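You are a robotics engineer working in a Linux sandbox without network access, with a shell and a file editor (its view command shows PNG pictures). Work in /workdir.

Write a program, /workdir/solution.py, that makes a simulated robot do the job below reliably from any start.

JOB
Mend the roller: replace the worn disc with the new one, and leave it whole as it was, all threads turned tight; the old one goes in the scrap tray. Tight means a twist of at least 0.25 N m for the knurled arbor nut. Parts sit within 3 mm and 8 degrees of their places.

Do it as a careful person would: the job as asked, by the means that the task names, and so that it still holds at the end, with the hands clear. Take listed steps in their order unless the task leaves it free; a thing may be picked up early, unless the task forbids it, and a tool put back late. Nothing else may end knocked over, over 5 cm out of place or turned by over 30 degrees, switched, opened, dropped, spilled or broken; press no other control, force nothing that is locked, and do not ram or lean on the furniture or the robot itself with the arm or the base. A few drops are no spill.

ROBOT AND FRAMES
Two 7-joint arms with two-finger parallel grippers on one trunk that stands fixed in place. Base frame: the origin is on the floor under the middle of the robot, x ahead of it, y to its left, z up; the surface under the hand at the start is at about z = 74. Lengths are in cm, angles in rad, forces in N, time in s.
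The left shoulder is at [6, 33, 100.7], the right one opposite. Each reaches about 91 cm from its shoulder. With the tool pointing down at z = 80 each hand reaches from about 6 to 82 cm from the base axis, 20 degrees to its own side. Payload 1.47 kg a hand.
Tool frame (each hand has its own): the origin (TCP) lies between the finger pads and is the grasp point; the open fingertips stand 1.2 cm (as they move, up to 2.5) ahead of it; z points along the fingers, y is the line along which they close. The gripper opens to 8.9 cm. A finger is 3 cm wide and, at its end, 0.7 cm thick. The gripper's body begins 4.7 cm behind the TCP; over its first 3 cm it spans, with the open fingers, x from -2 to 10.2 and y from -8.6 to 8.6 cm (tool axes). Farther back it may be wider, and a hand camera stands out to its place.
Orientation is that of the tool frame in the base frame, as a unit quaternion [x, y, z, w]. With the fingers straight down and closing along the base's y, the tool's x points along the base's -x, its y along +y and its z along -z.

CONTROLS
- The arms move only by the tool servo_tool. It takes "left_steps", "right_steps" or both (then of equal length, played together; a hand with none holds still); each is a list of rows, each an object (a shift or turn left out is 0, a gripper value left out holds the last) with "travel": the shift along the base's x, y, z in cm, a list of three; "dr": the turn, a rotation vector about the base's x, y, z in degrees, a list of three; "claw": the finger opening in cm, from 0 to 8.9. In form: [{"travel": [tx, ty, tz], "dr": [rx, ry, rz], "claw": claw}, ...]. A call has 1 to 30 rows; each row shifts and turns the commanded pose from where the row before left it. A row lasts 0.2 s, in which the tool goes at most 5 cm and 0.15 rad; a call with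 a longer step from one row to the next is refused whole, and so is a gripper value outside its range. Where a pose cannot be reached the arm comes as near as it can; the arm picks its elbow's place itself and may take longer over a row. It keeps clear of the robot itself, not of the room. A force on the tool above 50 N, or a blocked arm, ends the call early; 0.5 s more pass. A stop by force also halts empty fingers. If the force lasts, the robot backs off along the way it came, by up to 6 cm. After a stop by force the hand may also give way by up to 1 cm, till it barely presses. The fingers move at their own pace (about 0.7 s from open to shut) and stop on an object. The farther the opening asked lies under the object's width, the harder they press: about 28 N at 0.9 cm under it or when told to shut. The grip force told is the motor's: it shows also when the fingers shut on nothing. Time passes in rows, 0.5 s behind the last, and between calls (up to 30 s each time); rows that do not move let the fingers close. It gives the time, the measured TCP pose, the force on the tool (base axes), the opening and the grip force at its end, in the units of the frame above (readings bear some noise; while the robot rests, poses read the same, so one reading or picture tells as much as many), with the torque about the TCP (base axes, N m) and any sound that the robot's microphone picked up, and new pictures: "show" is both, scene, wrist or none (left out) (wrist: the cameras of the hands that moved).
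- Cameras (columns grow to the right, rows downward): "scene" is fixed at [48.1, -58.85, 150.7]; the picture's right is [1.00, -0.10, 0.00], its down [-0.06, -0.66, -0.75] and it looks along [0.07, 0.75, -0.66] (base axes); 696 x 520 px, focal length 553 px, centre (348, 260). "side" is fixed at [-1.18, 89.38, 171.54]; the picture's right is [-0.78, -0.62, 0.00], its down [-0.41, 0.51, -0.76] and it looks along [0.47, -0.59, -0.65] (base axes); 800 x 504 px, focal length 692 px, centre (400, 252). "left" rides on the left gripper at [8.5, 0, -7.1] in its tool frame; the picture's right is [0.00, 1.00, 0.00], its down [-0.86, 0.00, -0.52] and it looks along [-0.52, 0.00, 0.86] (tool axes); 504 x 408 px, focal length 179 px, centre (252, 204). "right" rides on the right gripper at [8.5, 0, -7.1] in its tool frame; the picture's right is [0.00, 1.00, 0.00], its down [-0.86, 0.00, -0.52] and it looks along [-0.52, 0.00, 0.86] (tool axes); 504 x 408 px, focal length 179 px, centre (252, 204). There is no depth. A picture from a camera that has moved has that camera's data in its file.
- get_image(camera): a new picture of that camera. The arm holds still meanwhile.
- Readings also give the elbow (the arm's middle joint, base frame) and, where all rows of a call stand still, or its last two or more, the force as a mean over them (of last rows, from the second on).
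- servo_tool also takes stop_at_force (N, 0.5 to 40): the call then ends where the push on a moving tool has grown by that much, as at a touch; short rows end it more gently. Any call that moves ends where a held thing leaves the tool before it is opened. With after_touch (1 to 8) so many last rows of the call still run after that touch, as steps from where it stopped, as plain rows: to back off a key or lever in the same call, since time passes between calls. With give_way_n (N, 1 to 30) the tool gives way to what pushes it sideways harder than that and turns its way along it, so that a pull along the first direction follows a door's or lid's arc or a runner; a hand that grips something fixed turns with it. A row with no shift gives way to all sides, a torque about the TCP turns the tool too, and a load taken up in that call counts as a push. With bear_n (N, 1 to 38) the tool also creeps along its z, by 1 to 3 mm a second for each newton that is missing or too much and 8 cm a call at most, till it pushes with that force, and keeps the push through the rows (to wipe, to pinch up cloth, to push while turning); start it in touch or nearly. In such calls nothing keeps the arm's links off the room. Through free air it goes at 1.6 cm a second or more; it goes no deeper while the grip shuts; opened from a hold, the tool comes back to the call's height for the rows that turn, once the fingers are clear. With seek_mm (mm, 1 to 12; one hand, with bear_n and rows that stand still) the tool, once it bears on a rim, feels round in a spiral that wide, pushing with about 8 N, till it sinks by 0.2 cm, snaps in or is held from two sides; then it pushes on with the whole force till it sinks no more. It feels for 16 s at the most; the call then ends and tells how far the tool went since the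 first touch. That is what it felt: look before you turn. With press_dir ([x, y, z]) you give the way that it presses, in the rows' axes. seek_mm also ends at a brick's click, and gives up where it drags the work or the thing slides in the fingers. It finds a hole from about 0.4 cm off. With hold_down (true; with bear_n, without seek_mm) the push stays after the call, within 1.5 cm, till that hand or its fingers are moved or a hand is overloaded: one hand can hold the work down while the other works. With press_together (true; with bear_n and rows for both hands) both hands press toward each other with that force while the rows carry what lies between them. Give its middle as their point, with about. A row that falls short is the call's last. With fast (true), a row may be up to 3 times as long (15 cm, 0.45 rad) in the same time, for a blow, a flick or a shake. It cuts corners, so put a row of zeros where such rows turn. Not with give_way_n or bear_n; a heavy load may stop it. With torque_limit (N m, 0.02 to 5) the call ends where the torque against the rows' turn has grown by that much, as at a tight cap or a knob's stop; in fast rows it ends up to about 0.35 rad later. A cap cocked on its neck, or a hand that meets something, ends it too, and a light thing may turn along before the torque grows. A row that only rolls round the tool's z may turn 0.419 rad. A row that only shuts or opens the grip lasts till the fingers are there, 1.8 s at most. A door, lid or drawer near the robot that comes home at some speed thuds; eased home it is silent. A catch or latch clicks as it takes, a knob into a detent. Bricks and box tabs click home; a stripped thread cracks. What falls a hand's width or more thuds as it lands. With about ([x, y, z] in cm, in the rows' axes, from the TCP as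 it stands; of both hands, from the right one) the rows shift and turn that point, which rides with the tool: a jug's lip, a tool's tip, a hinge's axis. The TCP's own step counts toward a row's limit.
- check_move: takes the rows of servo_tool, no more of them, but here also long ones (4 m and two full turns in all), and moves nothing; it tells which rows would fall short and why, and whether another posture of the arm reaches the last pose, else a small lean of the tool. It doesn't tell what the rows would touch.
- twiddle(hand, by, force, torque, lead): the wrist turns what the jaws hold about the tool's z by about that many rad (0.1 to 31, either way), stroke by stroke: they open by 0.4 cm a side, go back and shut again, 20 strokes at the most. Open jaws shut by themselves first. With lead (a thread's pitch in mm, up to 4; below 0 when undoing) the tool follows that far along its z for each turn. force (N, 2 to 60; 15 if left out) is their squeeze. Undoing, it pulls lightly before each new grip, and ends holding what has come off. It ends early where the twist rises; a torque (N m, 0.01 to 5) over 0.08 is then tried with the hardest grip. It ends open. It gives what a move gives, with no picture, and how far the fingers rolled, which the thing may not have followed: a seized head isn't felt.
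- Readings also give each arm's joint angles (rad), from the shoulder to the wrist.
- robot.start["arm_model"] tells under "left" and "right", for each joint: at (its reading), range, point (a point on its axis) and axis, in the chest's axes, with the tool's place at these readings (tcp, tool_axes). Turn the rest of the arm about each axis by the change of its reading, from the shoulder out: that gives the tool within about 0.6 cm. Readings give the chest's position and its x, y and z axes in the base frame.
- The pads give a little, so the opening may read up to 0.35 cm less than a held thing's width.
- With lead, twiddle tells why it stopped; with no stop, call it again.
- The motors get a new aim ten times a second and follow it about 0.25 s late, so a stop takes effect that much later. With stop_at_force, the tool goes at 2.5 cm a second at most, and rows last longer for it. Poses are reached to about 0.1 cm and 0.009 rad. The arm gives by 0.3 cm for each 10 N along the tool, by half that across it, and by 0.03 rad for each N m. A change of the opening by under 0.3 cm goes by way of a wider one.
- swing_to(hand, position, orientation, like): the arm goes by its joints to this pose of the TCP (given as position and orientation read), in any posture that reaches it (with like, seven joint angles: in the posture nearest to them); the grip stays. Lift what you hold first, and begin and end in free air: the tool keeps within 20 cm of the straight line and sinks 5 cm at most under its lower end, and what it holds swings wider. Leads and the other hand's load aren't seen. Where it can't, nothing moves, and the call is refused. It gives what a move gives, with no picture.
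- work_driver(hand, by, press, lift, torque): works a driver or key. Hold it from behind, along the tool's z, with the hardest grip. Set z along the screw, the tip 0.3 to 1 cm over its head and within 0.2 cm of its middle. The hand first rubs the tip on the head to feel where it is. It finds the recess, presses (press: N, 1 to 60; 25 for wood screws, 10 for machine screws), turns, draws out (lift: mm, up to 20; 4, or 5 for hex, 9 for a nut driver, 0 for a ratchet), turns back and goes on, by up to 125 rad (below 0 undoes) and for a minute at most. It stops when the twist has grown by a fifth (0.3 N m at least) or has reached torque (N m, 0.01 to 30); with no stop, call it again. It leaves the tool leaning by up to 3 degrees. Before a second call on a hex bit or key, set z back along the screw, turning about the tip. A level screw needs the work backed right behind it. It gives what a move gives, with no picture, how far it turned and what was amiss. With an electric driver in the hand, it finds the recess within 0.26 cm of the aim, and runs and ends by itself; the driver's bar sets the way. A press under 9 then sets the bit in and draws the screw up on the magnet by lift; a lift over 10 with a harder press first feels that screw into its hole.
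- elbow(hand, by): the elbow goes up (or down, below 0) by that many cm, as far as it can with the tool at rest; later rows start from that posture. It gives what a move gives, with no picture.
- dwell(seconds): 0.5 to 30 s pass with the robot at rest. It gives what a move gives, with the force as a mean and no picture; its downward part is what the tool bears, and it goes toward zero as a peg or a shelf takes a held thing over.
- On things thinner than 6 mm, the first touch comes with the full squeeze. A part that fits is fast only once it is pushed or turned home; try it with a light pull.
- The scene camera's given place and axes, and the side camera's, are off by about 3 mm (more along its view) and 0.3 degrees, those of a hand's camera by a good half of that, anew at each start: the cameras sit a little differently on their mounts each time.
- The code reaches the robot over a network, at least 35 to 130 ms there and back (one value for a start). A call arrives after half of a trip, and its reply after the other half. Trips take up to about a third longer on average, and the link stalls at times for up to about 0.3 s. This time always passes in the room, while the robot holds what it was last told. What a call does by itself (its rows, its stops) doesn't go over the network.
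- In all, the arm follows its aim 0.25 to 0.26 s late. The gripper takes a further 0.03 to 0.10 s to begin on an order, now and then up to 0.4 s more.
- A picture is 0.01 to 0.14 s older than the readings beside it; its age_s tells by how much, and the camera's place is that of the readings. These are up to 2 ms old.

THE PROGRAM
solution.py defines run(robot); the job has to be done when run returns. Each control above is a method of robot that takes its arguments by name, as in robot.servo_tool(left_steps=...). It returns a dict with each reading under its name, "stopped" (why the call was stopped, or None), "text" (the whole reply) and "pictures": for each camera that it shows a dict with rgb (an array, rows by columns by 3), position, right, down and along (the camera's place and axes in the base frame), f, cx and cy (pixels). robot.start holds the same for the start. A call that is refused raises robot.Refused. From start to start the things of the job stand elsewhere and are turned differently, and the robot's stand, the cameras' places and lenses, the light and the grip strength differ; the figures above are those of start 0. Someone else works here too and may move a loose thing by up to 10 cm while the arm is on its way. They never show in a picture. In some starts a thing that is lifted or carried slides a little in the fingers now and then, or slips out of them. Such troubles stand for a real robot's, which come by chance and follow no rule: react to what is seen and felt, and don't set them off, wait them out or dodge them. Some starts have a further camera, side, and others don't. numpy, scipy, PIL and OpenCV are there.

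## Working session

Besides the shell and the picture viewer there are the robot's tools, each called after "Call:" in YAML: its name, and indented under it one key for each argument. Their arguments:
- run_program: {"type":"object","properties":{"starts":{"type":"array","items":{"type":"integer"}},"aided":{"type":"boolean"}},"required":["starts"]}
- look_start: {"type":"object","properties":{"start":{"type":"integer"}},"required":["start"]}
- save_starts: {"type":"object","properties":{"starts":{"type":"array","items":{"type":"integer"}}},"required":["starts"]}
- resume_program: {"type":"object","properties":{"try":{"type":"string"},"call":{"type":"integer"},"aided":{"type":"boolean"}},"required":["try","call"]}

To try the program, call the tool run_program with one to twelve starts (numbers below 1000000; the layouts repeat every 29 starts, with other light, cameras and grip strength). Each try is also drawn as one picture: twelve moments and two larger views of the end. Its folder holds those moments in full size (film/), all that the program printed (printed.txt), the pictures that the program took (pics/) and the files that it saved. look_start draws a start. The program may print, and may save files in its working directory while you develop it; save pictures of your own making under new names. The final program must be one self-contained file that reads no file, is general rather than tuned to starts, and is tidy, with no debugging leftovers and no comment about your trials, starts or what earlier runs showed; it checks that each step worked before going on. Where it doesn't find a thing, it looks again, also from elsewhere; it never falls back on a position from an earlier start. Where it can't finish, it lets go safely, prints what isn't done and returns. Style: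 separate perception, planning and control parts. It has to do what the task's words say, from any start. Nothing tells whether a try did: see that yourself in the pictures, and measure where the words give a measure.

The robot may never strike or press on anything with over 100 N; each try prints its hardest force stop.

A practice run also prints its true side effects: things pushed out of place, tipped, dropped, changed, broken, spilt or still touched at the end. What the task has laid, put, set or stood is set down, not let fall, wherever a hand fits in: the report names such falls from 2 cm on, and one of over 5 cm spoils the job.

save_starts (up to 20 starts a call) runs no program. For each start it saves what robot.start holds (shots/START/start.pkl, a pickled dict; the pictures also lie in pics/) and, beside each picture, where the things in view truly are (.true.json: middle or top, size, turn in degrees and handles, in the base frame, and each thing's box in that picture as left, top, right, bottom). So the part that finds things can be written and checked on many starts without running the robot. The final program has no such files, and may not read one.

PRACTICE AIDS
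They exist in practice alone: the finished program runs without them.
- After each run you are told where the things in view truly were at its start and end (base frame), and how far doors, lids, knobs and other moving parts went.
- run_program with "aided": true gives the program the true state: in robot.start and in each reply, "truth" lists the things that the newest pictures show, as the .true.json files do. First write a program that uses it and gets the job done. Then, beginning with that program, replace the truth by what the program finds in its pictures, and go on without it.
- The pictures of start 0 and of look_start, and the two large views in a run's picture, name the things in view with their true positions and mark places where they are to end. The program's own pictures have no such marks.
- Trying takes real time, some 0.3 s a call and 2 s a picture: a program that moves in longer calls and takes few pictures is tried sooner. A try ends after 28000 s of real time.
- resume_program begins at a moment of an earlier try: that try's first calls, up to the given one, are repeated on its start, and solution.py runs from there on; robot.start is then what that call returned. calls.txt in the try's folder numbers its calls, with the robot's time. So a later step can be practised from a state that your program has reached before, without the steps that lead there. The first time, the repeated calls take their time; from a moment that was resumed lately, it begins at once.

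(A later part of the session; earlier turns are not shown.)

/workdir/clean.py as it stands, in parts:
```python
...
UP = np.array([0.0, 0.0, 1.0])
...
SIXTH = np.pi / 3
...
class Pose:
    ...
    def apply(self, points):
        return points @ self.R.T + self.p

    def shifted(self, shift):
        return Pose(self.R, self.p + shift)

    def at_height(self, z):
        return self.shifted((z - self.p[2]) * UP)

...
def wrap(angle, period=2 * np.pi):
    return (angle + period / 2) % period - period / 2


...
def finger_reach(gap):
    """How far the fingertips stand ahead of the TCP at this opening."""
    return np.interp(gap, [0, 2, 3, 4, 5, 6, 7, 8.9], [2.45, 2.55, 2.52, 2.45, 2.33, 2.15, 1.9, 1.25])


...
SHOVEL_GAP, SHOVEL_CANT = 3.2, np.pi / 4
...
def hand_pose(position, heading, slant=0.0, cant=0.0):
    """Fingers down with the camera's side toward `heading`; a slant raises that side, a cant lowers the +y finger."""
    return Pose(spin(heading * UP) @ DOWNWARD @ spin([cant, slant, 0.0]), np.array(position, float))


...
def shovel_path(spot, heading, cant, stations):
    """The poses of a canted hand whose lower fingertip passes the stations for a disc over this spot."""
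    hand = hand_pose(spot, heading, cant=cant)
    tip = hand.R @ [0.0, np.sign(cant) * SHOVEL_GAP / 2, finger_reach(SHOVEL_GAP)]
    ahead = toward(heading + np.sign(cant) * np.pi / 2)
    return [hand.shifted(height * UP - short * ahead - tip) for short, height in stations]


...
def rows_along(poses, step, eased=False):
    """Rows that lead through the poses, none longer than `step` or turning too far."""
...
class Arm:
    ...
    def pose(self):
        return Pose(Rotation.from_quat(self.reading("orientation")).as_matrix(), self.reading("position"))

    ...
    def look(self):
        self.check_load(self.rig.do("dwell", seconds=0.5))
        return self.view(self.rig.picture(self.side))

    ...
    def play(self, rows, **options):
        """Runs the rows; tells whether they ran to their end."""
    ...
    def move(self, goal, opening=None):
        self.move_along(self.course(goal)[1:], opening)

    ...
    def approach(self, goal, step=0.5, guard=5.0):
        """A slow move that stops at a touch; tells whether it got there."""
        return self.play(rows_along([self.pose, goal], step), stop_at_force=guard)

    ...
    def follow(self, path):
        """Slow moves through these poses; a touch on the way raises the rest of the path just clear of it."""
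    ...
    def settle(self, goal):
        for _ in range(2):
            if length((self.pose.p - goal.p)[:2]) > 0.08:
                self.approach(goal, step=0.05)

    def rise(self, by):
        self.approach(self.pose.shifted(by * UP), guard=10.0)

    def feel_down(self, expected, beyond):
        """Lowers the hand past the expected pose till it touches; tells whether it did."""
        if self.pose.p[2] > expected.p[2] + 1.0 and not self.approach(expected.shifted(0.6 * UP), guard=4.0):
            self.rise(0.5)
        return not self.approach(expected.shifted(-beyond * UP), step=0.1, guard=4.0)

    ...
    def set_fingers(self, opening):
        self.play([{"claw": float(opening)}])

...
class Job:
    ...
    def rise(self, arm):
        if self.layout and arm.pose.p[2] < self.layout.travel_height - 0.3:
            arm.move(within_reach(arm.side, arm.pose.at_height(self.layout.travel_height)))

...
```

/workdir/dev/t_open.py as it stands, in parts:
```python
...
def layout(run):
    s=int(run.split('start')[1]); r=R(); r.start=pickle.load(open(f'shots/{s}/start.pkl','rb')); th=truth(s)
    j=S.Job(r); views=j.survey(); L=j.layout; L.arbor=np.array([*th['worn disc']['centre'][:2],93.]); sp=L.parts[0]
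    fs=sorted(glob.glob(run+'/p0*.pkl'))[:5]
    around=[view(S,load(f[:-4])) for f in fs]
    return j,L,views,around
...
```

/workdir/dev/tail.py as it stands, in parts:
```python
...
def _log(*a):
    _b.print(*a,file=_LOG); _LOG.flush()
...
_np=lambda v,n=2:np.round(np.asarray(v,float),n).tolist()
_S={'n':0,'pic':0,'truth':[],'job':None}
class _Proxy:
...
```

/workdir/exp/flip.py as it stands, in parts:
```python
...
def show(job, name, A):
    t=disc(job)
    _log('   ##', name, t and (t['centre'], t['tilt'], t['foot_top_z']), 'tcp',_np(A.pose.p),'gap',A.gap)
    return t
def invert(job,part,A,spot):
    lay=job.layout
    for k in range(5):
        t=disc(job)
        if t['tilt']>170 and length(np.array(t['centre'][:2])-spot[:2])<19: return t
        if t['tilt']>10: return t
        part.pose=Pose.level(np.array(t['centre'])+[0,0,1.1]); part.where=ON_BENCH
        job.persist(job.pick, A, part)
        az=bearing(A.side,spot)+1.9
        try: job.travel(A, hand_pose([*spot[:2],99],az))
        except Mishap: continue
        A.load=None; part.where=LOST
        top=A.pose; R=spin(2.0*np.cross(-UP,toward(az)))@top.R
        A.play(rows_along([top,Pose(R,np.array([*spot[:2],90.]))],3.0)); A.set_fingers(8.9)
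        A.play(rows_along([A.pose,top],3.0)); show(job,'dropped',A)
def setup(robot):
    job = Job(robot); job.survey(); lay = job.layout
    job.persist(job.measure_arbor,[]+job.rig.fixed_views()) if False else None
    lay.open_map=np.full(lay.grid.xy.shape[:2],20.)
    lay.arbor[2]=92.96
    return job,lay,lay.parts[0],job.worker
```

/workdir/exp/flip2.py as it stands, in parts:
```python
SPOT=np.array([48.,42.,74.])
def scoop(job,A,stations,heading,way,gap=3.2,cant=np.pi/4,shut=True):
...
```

```bash
cd /workdir; grep "##\|==\|STOP\|Err" runs/032_start87/log.txt | cut -c1-170 | tail -60
```

```text
#19 t39 l 15r [-0.09, 0.03, -8.95] g- -> p[48.1, 41.96, 92.07] h-29.5 lean[-29.5, 49.1] F[0.4, 0.7, -1.9] gap3.97 q7 2.4 STOP stopped in row 14 (left hand): the arm was b
   ## dropped ([40.3, 54.8, 75.1], 0, [74.0, 76.2]) tcp [48.1, 41.94, 98.81] gap 8.87
#39 t67 l 15r [-0.08, 0.01, -9.02] g- -> p[48.06, 41.93, 92.22] h-116.0 lean[-29.8, 48.9] F[-0.6, -1.5, -2.1] gap3.99 q7 2.4 STOP stopped in row 14 (left hand): the arm w
   ## dropped ([42.8, 50.9, 75.1], 0, [74.0, 76.2]) tcp [48.06, 41.87, 98.88] gap 8.87
#58 t94 l 15r [-0.01, 0.16, -8.91] g- -> p[48.46, 42.08, 92.78] h-85.2 lean[-29.5, 49.1] F[-0.1, 0.8, -2.3] gap4.02 q7 2.4 STOP stopped in row 14 (left hand): the arm was
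   ## dropped ([41.4, 53.3, 75.1], 0, [74.0, 76.2]) tcp [48.09, 41.68, 98.71] gap 8.87
#77 t122 l 15r [-0.02, -0.05, -8.9] g- -> p[48.12, 42.06, 92.11] h-52.7 lean[-29.5, 49.1] F[-0.7, -0.2, -1.9] gap3.95 q7 2.4 STOP stopped in row 14 (left hand): the arm w
   ## dropped ([42.7, 51.2, 75.1], 0, [74.0, 76.2]) tcp [48.03, 42.02, 98.8] gap 8.87
#96 t149 l 15r [0.0, 0.03, -9.05] g- -> p[48.08, 41.93, 92.08] h-88.4 lean[-29.8, 48.9] F[-0.2, 0.7, -1.6] gap4.01 q7 2.3 STOP stopped in row 14 (left hand): the arm was 
   ## dropped ([40.4, 53.9, 75.1], 0, [74.0, 76.2]) tcp [47.91, 41.96, 98.98] gap 8.88
== not inverted None
#115 t176 l 15r [-0.03, 0.06, -8.99] g- -> p[48.52, 42.09, 92.83] h-97.8 lean[-29.8, 48.9] F[0.5, 0.2, -1.1] gap3.96 q7 2.4 STOP stopped in row 14 (left hand): the arm wa
   ## dropped ([43.4, 51.0, 75.1], 0, [74.0, 76.2]) tcp [48.0, 41.72, 98.87] gap 8.84
#134 t204 l 15r [-0.11, 0.07, -8.95] g- -> p[48.17, 41.99, 92.07] h-119.6 lean[-29.3, 49.2] F[-0.6, -0.1, -0.8] gap4.01 q7 2.3 STOP stopped in row 14 (left hand): the arm
   ## dropped ([38.5, 57.7, 75.1], 0, [74.0, 76.2]) tcp [48.22, 41.93, 98.99] gap 8.86
#153 t231 l 15r [-0.13, 0.04, -9.01] g- -> p[48.06, 42.02, 92.15] h-95.4 lean[-29.8, 49.0] F[-1.8, 0.1, -2.0] gap3.94 q7 2.3 STOP stopped in row 14 (left hand): the arm w
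   ## dropped ([44.5, 48.9, 75.1], 0, [74.0, 76.2]) tcp [48.06, 41.97, 98.97] gap 8.87
#173 t260 l 15r [0.02, 0.15, -8.98] g- -> p[48.1, 41.95, 92.09] h-66.3 lean[-29.6, 49.0] F[-0.2, 0.4, -1.8] gap3.98 q7 2.3 STOP stopped in row 14 (left hand): the arm was
   ## dropped ([39.2, 56.9, 75.1], 0, [74.0, 76.2]) tcp [47.96, 41.81, 98.85] gap 8.86
#192 t287 l 15r [-0.05, -0.05, -8.95] g- -> p[48.16, 42.0, 92.12] h-89.6 lean[-29.8, 49.0] F[-0.6, 0.9, -2.3] gap3.97 q7 2.3 STOP stopped in row 14 (left hand): the arm w
   ## dropped ([41.2, 53.3, 75.1], 0, [74.0, 76.2]) tcp [48.02, 41.95, 98.85] gap 8.88
== not inverted None
#210 t310 l 18r [6.33, -11.39, 15.97] g- -> p[47.21, 43.62, 96.82] h108.2 lean[0.4, 0.1] F[0.3, 0.3, 1.0] gap2.59 q7 1.1 STOP stopped in row 16 (left hand): the held thin
#227 t334 l 15r [-0.03, 0.0, -9.06] g- -> p[48.03, 41.93, 92.33] h-156.4 lean[-29.4, 49.2] F[-0.5, 0.3, -3.2] gap3.98 q7 1.8 STOP stopped in row 14 (left hand): the arm w
   ## dropped ([40.7, 53.8, 75.1], 0, [74.0, 76.2]) tcp [47.99, 42.01, 98.85] gap 8.86
#246 t361 l 15r [-0.01, -0.14, -8.94] g- -> p[48.09, 41.93, 92.17] h158.5 lean[-29.3, 49.2] F[0.5, -0.5, -1.6] gap3.96 q7 1.8 STOP stopped in row 14 (left hand): the arm 
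   ## dropped ([41.8, 51.4, 75.1], 0, [74.0, 76.2]) tcp [47.9, 42.21, 98.81] gap 8.88
#265 t388 l 15r [-0.17, -0.03, -8.97] g- -> p[48.05, 42.03, 92.23] h-172.7 lean[-29.4, 49.2] F[0.2, -0.2, -2.2] gap3.99 q7 1.8 STOP stopped in row 14 (left hand): the arm
   ## dropped ([41.5, 54.7, 75.1], 0, [74.0, 76.2]) tcp [48.18, 41.89, 98.76] gap 8.89
#284 t415 l 15r [-0.02, -0.08, -9.05] g- -> p[48.03, 41.92, 92.25] h-172.7 lean[-29.4, 49.2] F[0.1, 0.3, -1.8] gap3.96 q7 1.8 STOP stopped in row 14 (left hand): the arm 
   ## dropped ([42.5, 51.2, 75.1], 0, [74.0, 76.2]) tcp [48.06, 41.96, 98.91] gap 8.89
== not inverted None
#305 t445 l 15r [0.04, -0.05, -8.89] g- -> p[48.27, 41.88, 93.39] h-101.1 lean[-29.4, 49.1] F[0.1, -0.3, -2.5] gap4.00 q7 1.8 STOP stopped in row 14 (left hand): the arm 
   ## dropped ([38.7, 57.1, 75.1], 0, [74.0, 76.2]) tcp [47.87, 42.03, 98.68] gap 8.86
#325 t472 l 15r [-0.05, -0.05, -8.9] g- -> p[48.0, 42.07, 92.2] h-146.1 lean[-29.4, 49.2] F[0.6, -0.3, -2.4] gap3.97 q7 1.8 STOP stopped in row 14 (left hand): the arm wa
   ## dropped ([41.1, 53.3, 75.1], 0, [74.0, 76.2]) tcp [48.13, 41.98, 98.91] gap 8.9
#344 t500 l 15r [-0.09, 0.04, -8.99] g- -> p[47.98, 41.97, 92.21] h-146.1 lean[-29.4, 49.2] F[0.4, -0.1, -2.3] gap3.95 q7 1.8 STOP stopped in row 14 (left hand): the arm 
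   ## dropped ([40.7, 54.1, 75.1], 0, [74.0, 76.2]) tcp [48.1, 41.98, 98.94] gap 8.87
#364 t528 l 15r [-0.07, 0.09, -8.92] g- -> p[48.03, 42.11, 92.31] h-125.2 lean[-29.5, 49.1] F[0.4, -1.4, -2.4] gap3.97 q7 1.8 STOP stopped in row 14 (left hand): the arm 
   ## dropped ([40.9, 52.7, 75.1], 0, [74.0, 76.2]) tcp [48.09, 41.77, 98.77] gap 8.9
#383 t555 l 15r [-0.06, -0.12, -9.0] g- -> p[48.03, 41.94, 92.11] h-170.8 lean[-29.5, 49.1] F[-0.2, -0.1, -1.3] gap4.02 q7 1.8 STOP stopped in row 14 (left hand): the arm
   ## dropped ([42.0, 51.6, 75.1], 0, [74.0, 76.2]) tcp [48.13, 41.97, 98.89] gap 8.86
== not inverted None
```

```bash
cd /workdir; sed -i 's/az=bearing(A.side,spot)+1.9/az=bearing(A.side,spot)-1.7/; s/\[\*spot\[:2\],90.\]/[*spot[:2],91.]/' exp/flip.py; sed -i 's/SPOT=np.array(\[48.,42.,74.\])/SPOT=np.array([48.,46.,74.])/; s/if t is None or t\[.tilt.\]<170: _log(.== not inverted.,t); return/assert t and t["tilt"]>170/' exp/flip2.py; sed -i 's/for k in range(5):/for k in range(4):/' exp/flip.py; cat clean.py dev/tail.py exp/flip.py exp/flip2.py > solution.py
```

```text
(no output)
```

Call:
run_program:
  starts: [87]
  aided: true

```text
start 87: the program ran to its end; ended at 192 s after 116 calls; force stops 0; side effects: none; picture: runs/033_start87/film.png
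truly, at the start (base frame, cm): disc middle [61.5, 13.0, 79.3], turned -90.0 degrees; disc middle [61.5, 13.0, 82.5], turned -90.0 degrees; disc middle [50.7, 36.3, 75.1], turned 177.0 degrees; disc middle [61.5, 13.0, 88.9], turned -90.0 degrees; roller flange middle [61.5, 13.0, 90.5], turned -90.0 degrees; knurled arbor nut middle [61.5, 13.0, 92.0], turned -90.0 degrees; worn disc middle [61.5, 13.0, 85.7], turned -90.0 degrees; scrap top [57.7, -12.0, 74.4], turned -86.0 degrees
truly, at the end (base frame, cm): disc middle [61.5, 13.0, 79.3], turned -90.0 degrees; disc middle [61.5, 13.0, 82.5], turned -90.0 degrees; disc middle [53.7, 52.1, 75.1], turned -75.0 degrees; disc middle [61.5, 13.0, 88.9], turned -90.0 degrees; roller flange middle [61.5, 13.0, 90.5], turned -90.0 degrees; knurled arbor nut middle [61.5, 13.0, 92.0], turned -90.0 degrees; worn disc middle [61.5, 13.0, 85.7], turned -90.0 degrees; scrap top [57.7, -12.0, 74.4], turned -86.0 degrees
```

```bash
cd /workdir; grep "##\|==\|STOP\|Err" runs/033_start87/log.txt | cut -c1-170 | tail -60
```

```text
   ## dropped ([46.5, 52.1, 75.1], 180, [74.0, 76.2]) tcp [47.87, 45.98, 99.0] gap 8.9
== scoop ((6.2, 0.6), (3.9, 0.6), (3.5, 1.4), (2.9, 2.6), (2.0, 4.2), (0.9, 5.8), (-0.5, 6.9), (-1.3, 6.5)) 90 -1 3.2 45 [46.5, 52.1, 75.1]
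   ## (6.2, 0.6) r0.00 ([46.5, 52.1, 75.1], 180, [74.0, 76.2]) tcp [39.63, 52.13, 77.48] gap 3.13
   ## (3.9, 0.6) r0.00 ([46.7, 52.0, 75.1], 180, [74.0, 76.2]) tcp [41.92, 52.12, 77.38] gap 3.13
   ## (3.5, 1.4) r0.00 ([47.2, 51.9, 75.3], 173, [73.4, 77.3]) tcp [42.43, 52.02, 78.35] gap 3.13
   ## (2.9, 2.6) r0.00 ([47.7, 52.0, 75.6], 164, [72.8, 78.4]) tcp [43.03, 52.23, 79.4] gap 3.13
   ## (2.0, 4.2) r0.00 ([48.3, 51.9, 76.2], 152, [72.3, 80.0]) tcp [43.73, 52.08, 81.15] gap 3.13
   ## (0.9, 5.8) r0.00 ([47.9, 51.9, 75.1], 180, [74.0, 76.2]) tcp [44.95, 52.12, 82.71] gap 3.13
   ## (-0.5, 6.9) r0.00 ([47.9, 51.9, 75.1], 180, [74.0, 76.2]) tcp [46.36, 52.12, 83.74] gap 3.13
   ## (-1.3, 6.5) r0.00 ([47.9, 51.9, 75.1], 180, [74.0, 76.2]) tcp [47.12, 52.03, 83.43] gap 3.13
   ## shut ([47.9, 51.9, 75.1], 180, [74.0, 76.2]) tcp [47.12, 52.04, 83.44] gap 0.01
   ## back ([47.9, 51.9, 75.1], 180, [74.0, 76.2]) tcp [45.31, 52.13, 85.11] gap 0.01
== scoop ((6.2, 0.2), (3.9, 0.2), (3.5, 1.2), (2.9, 2.4), (2.0, 4.1), (1.0, 5.7)) -90 1 3.2 45 [47.9, 51.9, 75.1]
#53 t97 l 8r [0.02, 0.05, -1.09] g6.0 -> p[40.97, 51.9, 77.32] h-90.0 lean[40.4, -0.3] F[-0.4, -0.3, 1.3] gap3.19 q7 1.2 STOP stopped in row 8 (left hand): the force on t
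   ## (6.2, 0.2) r0.36 ([47.9, 51.9, 75.1], 180, [74.0, 76.2]) tcp [41.16, 51.95, 77.35] gap 3.19
   ## (3.9, 0.2) r0.36 ([48.1, 51.9, 75.1], 180, [74.0, 76.2]) tcp [43.36, 51.91, 77.38] gap 3.19
   ## (3.5, 1.2) r0.36 ([48.6, 52.0, 75.4], 172, [73.5, 77.2]) tcp [43.75, 51.94, 78.44] gap 3.19
   ## (2.9, 2.4) r0.36 ([49.0, 52.0, 75.6], 163, [72.8, 78.5]) tcp [44.37, 51.97, 79.57] gap 3.19
   ## (2.0, 4.1) r0.36 ([49.8, 51.9, 76.2], 152, [72.3, 80.1]) tcp [45.2, 51.88, 81.27] gap 3.19
   ## (1.0, 5.7) r0.36 ([49.6, 51.9, 75.1], 180, [74.0, 76.2]) tcp [46.31, 51.84, 82.99] gap 3.19
   ## shut ([49.6, 51.9, 75.1], 180, [74.0, 76.2]) tcp [46.34, 51.78, 82.96] gap 0.0
   ## back ([49.6, 51.9, 75.1], 180, [74.0, 76.2]) tcp [44.59, 51.85, 84.72] gap 0.0
== scoop ((6.2, 0.6), (3.9, 0.6), (3.5, 1.4), (2.9, 2.6), (2.0, 4.2), (0.9, 5.8), (-0.5, 6.9), (-1.3, 6.5)) 90 -1 3.2 45 [49.6, 51.9, 75.1]
   ## (6.2, 0.6) r0.00 ([49.6, 51.9, 75.1], 180, [74.0, 76.2]) tcp [42.7, 52.0, 77.45] gap 3.19
   ## (3.9, 0.6) r0.00 ([49.9, 51.9, 75.1], 180, [74.0, 76.2]) tcp [45.14, 51.8, 77.45] gap 3.19
   ## (3.5, 1.4) r0.00 ([50.3, 51.9, 75.3], 174, [73.6, 77.0]) tcp [45.41, 51.86, 78.27] gap 3.19
   ## (2.9, 2.6) r0.00 ([50.8, 51.9, 75.6], 165, [72.9, 78.3]) tcp [45.97, 51.89, 79.44] gap 3.19
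   ## (2.0, 4.2) r0.00 ([51.5, 52.0, 76.1], 153, [72.3, 79.9]) tcp [47.01, 51.93, 80.97] gap 3.19
   ## (0.9, 5.8) r0.00 ([51.9, 52.0, 75.1], 180, [74.0, 76.2]) tcp [47.96, 51.91, 82.78] gap 3.19
   ## (-0.5, 6.9) r0.00 ([51.9, 52.0, 75.1], 180, [74.0, 76.2]) tcp [49.44, 51.92, 83.65] gap 3.19
   ## (-1.3, 6.5) r0.00 ([51.9, 52.0, 75.1], 180, [74.0, 76.2]) tcp [50.31, 51.91, 83.4] gap 3.19
   ## shut ([51.9, 52.0, 75.1], 180, [74.0, 76.2]) tcp [50.31, 51.91, 83.41] gap 0.0
   ## back ([51.9, 52.0, 75.1], 180, [74.0, 76.2]) tcp [48.6, 51.93, 85.13] gap 0.0
== scoop ((6.2, 0.2), (3.9, 0.2), (3.5, 1.2), (2.9, 2.4), (2.0, 4.1), (1.0, 5.7)) -90 1 3.2 45 [51.9, 52.0, 75.1]
#100 t173 l 7r [-0.01, 0.08, -0.94] g6.0 -> p[45.03, 51.9, 77.31] h-90.2 lean[40.6, -0.3] F[-0.6, 0.0, 0.9] gap3.19 q7 1.3 STOP stopped in row 7 (left hand): the force on
   ## (6.2, 0.2) r0.35 ([51.9, 52.0, 75.1], 180, [74.0, 76.2]) tcp [45.03, 52.16, 77.42] gap 3.19
   ## (3.9, 0.2) r0.35 ([52.2, 52.0, 75.1], 180, [74.0, 76.2]) tcp [47.46, 51.83, 77.36] gap 3.19
   ## (3.5, 1.2) r0.35 ([52.6, 52.0, 75.4], 172, [73.5, 77.2]) tcp [47.79, 52.02, 78.42] gap 3.19
   ## (2.9, 2.4) r0.35 ([53.1, 52.0, 75.6], 163, [72.8, 78.4]) tcp [48.31, 52.03, 79.62] gap 3.19
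   ## (2.0, 4.1) r0.35 ([53.8, 52.1, 76.2], 151, [72.3, 80.1]) tcp [49.22, 52.11, 81.29] gap 3.19
   ## (1.0, 5.7) r0.35 ([53.7, 52.1, 75.1], 180, [74.0, 76.2]) tcp [50.27, 51.92, 82.87] gap 3.19
   ## shut ([53.7, 52.1, 75.1], 180, [74.0, 76.2]) tcp [50.26, 51.92, 82.86] gap 0.03
   ## back ([53.7, 52.1, 75.1], 180, [74.0, 76.2]) tcp [48.43, 51.95, 84.53] gap 0.03
```

```bash
cd /workdir; cat > exp/flip3.py <<'E'
SPOT=np.array([48.,46.,74.])
def station(spot,heading,way,short,height,cant,gap=3.2):
    global SHOVEL_GAP; SHOVEL_GAP=gap
    return shovel_path(spot,heading,way*np.radians(cant),[(short,height)])[0]
def scoop2(job,A,lift,heading,way):
    t=invert(job,job.layout.parts[0],A,SPOT); assert t and t["tilt"]>170
    spot=np.array([*t['centre'][:2],job.layout.bench])
    _log('== scoop2',lift,round(np.degrees(heading)),way,t['centre'])
    S=lambda *a:station(spot,heading,way,*a)
    A.move(A.pose.at_height(max(A.pose.p[2],88))); A.move(S(6.2,8,45),3.2)
    A.follow([S(6.2,0.6,45)])
    A.play(rows_along([A.pose,S(3.7,0.6,45)]+[S(*s) for s in lift],0.3),stop_at_force=8.)
    show(job,'lifted',A); A.set_fingers(0.); show(job,'shut',A)
    A.approach(A.pose.shifted(-2.5*A.pose.R[:,2])); show(job,'back',A)
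    if A.gap>0.5:
        q=station(SPOT,heading,way,2.0,4.5,60)
        A.move(q.shifted(5*UP)); show(job,'carried',A); A.approach(q); A.set_fingers(3.2); A.approach(A.pose.shifted(-4*A.pose.R[:,2]))
def ring(job,A,slant,depth,heading0,back):
    t=invert(job,job.layout.parts[0],A,SPOT); assert t and t["tilt"]>170
    c=np.array([*t['centre'][:2],job.layout.bench+2.2])
    heading=heading0+wrap(np.radians(t['yaw']+90)-heading0,SIXTH)
    _log('== ring',slant,depth,round(np.degrees(heading)),t['centre'],t['yaw'])
    corner=np.array([-1.5,3.0,finger_reach(4.0)])
    def H(p,s):
        h=hand_pose(p,heading,s); return h.shifted(-h.R@corner)
    A.move(A.pose.at_height(max(A.pose.p[2],88))); A.move(H(c+5*UP,slant),5.4)
    A.approach(H(c+0.5*UP,slant)); A.settle(H(c+0.5*UP,slant)); ok=A.approach(H(c-depth*UP,slant),step=0.1,guard=4.)
    _log('   ## down',ok,_np(A.pose.apply(corner)-c)); A.look(); show(job,'in',A)
    A.set_fingers(2.6); show(job,'shut',A); A.rise(8.); A.look(); show(job,'up',A)
    if A.gap>3.5:
        A.move(H(np.append(SPOT[:2],c[2]+9),slant)); show(job,'carried',A)
        A.move(H(np.append(SPOT[:2],c[2]+9),back)); A.look(); show(job,'turned',A)
        A.move(H(np.append(SPOT[:2],c[2]+9),slant)); show(job,'turned back',A)
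        A.feel_down(H(np.append(SPOT[:2],c[2]-depth),slant),1.0); A.set_fingers(5.4); A.rise(4.)
def _exp(robot):
    job,lay,part,A=setup(robot)
    ring(job,A,0.8,0.45,0.0,-0.8)
    scoop2(job,A,((3.2,1.6,50),(2.2,3.0,60),(1.2,4.4,60),(0.0,5.9,55)),np.pi/2,-1)
    ring(job,A,0.8,0.6,0.0,-0.8)
    scoop2(job,A,((3.2,1.6,50),(2.2,3.0,60),(1.2,4.4,60)),-np.pi/2,1)
    ring(job,A,1.05,0.45,0.0,-0.8)
    scoop2(job,A,((3.0,1.6,45),(1.8,3.0,45),(0.4,4.4,45),(-1.0,5.9,45)),np.pi/2,-1)
def run(robot):
    _S['truth']=robot.start.get('truth')
    try: _exp(_Proxy(robot))
    except Exception: _log(_tb.format_exc())
E
cat clean.py dev/tail.py exp/flip.py exp/flip3.py > solution.py
```

```text
(no output)
```

Call:
run_program:
  starts: [87]
  aided: true

```text
start 87: the program ran to its end; ended at 42 s after 23 calls; force stops 0; side effects: none; picture: runs/034_start87/film.png
truly, at the start (base frame, cm): disc middle [61.5, 13.0, 79.3], turned -90.0 degrees; disc middle [61.5, 13.0, 82.5], turned -90.0 degrees; disc middle [50.7, 36.3, 75.1], turned 177.0 degrees; disc middle [61.5, 13.0, 88.9], turned -90.0 degrees; roller flange middle [61.5, 13.0, 90.5], turned -90.0 degrees; knurled arbor nut middle [61.5, 13.0, 92.0], turned -90.0 degrees; worn disc middle [61.5, 13.0, 85.7], turned -90.0 degrees; scrap top [57.7, -12.0, 74.4], turned -86.0 degrees
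truly, at the end (base frame, cm): disc middle [61.5, 13.0, 79.3], turned -90.0 degrees; disc middle [61.5, 13.0, 82.5], turned -90.0 degrees; disc middle [48.5, 42.8, 79.0], turned 8.0 degrees; disc middle [61.5, 13.0, 88.9], turned -90.0 degrees; roller flange middle [61.5, 13.0, 90.5], turned -90.0 degrees; knurled arbor nut middle [61.5, 13.0, 92.0], turned -90.0 degrees; worn disc middle [61.5, 13.0, 85.7], turned -90.0 degrees; scrap top [57.7, -12.0, 74.4], turned -86.0 degrees
```

```bash
cd /workdir; grep "##\|==\|STOP\|Err\|Mishap\|leant" runs/034_start87/log.txt | cut -c1-170 | tail -60
```

```text
   ## dropped ([48.5, 42.8, 79.0], 90, [73.1, 84.9]) tcp [48.09, 46.03, 98.97] gap 8.88
AssertionError
```

```bash
cd /workdir && ls && ls runs | tail -8 && cat build.sh && diff -rq src old/src5 && wc -l src/*.py && cat exp/flip.py && cat exp/flip3.py
```

```text
build.sh
clean.py
dev
exp
old
pics
runs
shots
solution.py
src
start0
027_start7
028_start0
029_start7
030_start7
031_start7
032_start87
033_start87
034_start87
#!/bin/bash
# build.sh [dev]
cd /workdir
cat src/a_head.py <(echo) src/b_perception.py <(echo) src/c_planning.py <(echo) src/d_control.py <(echo) src/e_job.py | python3 -c "
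import sys,re
s=sys.stdin.read()
s=re.sub(r'\n{3,}','\n\n\n',s)
sys.stdout.write(s)" > clean.py
if [ "$1" = dev ]; then cat clean.py dev/tail.py > solution.py; else cp clean.py solution.py; fi
python3 -c "import ast;ast.parse(open('solution.py').read())" && wc -l solution.py
  184 src/a_head.py
  554 src/b_perception.py
  484 src/c_planning.py
  226 src/d_control.py
  517 src/e_job.py
 1965 total

def disc(job):
    for cam in ('scene','left','right'):
        job.rig.picture(cam)
        o=[t for t in _S['truth'] if t['name']=='disc' and length(np.array(t['centre'][:2])-job.layout.arbor[:2])>2]
        if o: return o[0]
def show(job, name, A):
    t=disc(job)
    _log('   ##', name, t and (t['centre'], t['tilt'], t['foot_top_z']), 'tcp',_np(A.pose.p),'gap',A.gap)
    return t
def invert(job,part,A,spot):
    lay=job.layout
    for k in range(4):
        t=disc(job)
        if t['tilt']>170 and length(np.array(t['centre'][:2])-spot[:2])<19: return t
        if t['tilt']>10: return t
        part.pose=Pose.level(np.array(t['centre'])+[0,0,1.1]); part.where=ON_BENCH
        job.persist(job.pick, A, part)
        az=bearing(A.side,spot)-1.7
        try: job.travel(A, hand_pose([*spot[:2],99],az))
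        except Mishap: continue
        A.load=None; part.where=LOST
        top=A.pose; R=spin(2.0*np.cross(-UP,toward(az)))@top.R
        A.play(rows_along([top,Pose(R,np.array([*spot[:2],91.]))],3.0)); A.set_fingers(8.9)
        A.play(rows_along([A.pose,top],3.0)); show(job,'dropped',A)
def setup(robot):
    job = Job(robot); job.survey(); lay = job.layout
    job.persist(job.measure_arbor,[]+job.rig.fixed_views()) if False else None
    lay.open_map=np.full(lay.grid.xy.shape[:2],20.)
    lay.arbor[2]=92.96
    return job,lay,lay.parts[0],job.worker
SPOT=np.array([48.,46.,74.])
def station(spot,heading,way,short,height,cant,gap=3.2):
    global SHOVEL_GAP; SHOVEL_GAP=gap
    return shovel_path(spot,heading,way*np.radians(cant),[(short,height)])[0]
def scoop2(job,A,lift,heading,way):
    t=invert(job,job.layout.parts[0],A,SPOT); assert t and t["tilt"]>170
    spot=np.array([*t['centre'][:2],job.layout.bench])
    _log('== scoop2',lift,round(np.degrees(heading)),way,t['centre'])
    S=lambda *a:station(spot,heading,way,*a)
    A.move(A.pose.at_height(max(A.pose.p[2],88))); A.move(S(6.2,8,45),3.2)
    A.follow([S(6.2,0.6,45)])
    A.play(rows_along([A.pose,S(3.7,0.6,45)]+[S(*s) for s in lift],0.3),stop_at_force=8.)
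    show(job,'lifted',A); A.set_fingers(0.); show(job,'shut',A)
    A.approach(A.pose.shifted(-2.5*A.pose.R[:,2])); show(job,'back',A)
    if A.gap>0.5:
        q=station(SPOT,heading,way,2.0,4.5,60)
        A.move(q.shifted(5*UP)); show(job,'carried',A); A.approach(q); A.set_fingers(3.2); A.approach(A.pose.shifted(-4*A.pose.R[:,2]))
def ring(job,A,slant,depth,heading0,back):
    t=invert(job,job.layout.parts[0],A,SPOT); assert t and t["tilt"]>170
    c=np.array([*t['centre'][:2],job.layout.bench+2.2])
    heading=heading0+wrap(np.radians(t['yaw']+90)-heading0,SIXTH)
    _log('== ring',slant,depth,round(np.degrees(heading)),t['centre'],t['yaw'])
    corner=np.array([-1.5,3.0,finger_reach(4.0)])
    def H(p,s):
        h=hand_pose(p,heading,s); return h.shifted(-h.R@corner)
    A.move(A.pose.at_height(max(A.pose.p[2],88))); A.move(H(c+5*UP,slant),5.4)
    A.approach(H(c+0.5*UP,slant)); A.settle(H(c+0.5*UP,slant)); ok=A.approach(H(c-depth*UP,slant),step=0.1,guard=4.)
    _log('   ## down',ok,_np(A.pose.apply(corner)-c)); A.look(); show(job,'in',A)
    A.set_fingers(2.6); show(job,'shut',A); A.rise(8.); A.look(); show(job,'up',A)
    if A.gap>3.5:
        A.move(H(np.append(SPOT[:2],c[2]+9),slant)); show(job,'carried',A)
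        A.move(H(np.append(SPOT[:2],c[2]+9),back)); A.look(); show(job,'turned',A)
        A.move(H(np.append(SPOT[:2],c[2]+9),slant)); show(job,'turned back',A)
        A.feel_down(H(np.append(SPOT[:2],c[2]-depth),slant),1.0); A.set_fingers(5.4); A.rise(4.)
def _exp(robot):
    job,lay,part,A=setup(robot)
    ring(job,A,0.8,0.45,0.0,-0.8)
    scoop2(job,A,((3.2,1.6,50),(2.2,3.0,60),(1.2,4.4,60),(0.0,5.9,55)),np.pi/2,-1)
    ring(job,A,0.8,0.6,0.0,-0.8)
    scoop2(job,A,((3.2,1.6,50),(2.2,3.0,60),(1.2,4.4,60)),-np.pi/2,1)
    ring(job,A,1.05,0.45,0.0,-0.8)
    scoop2(job,A,((3.0,1.6,45),(1.8,3.0,45),(0.4,4.4,45),(-1.0,5.9,45)),np.pi/2,-1)
def run(robot):
    _S['truth']=robot.start.get('truth')
    try: _exp(_Proxy(robot))
    except Exception: _log(_tb.format_exc())
```

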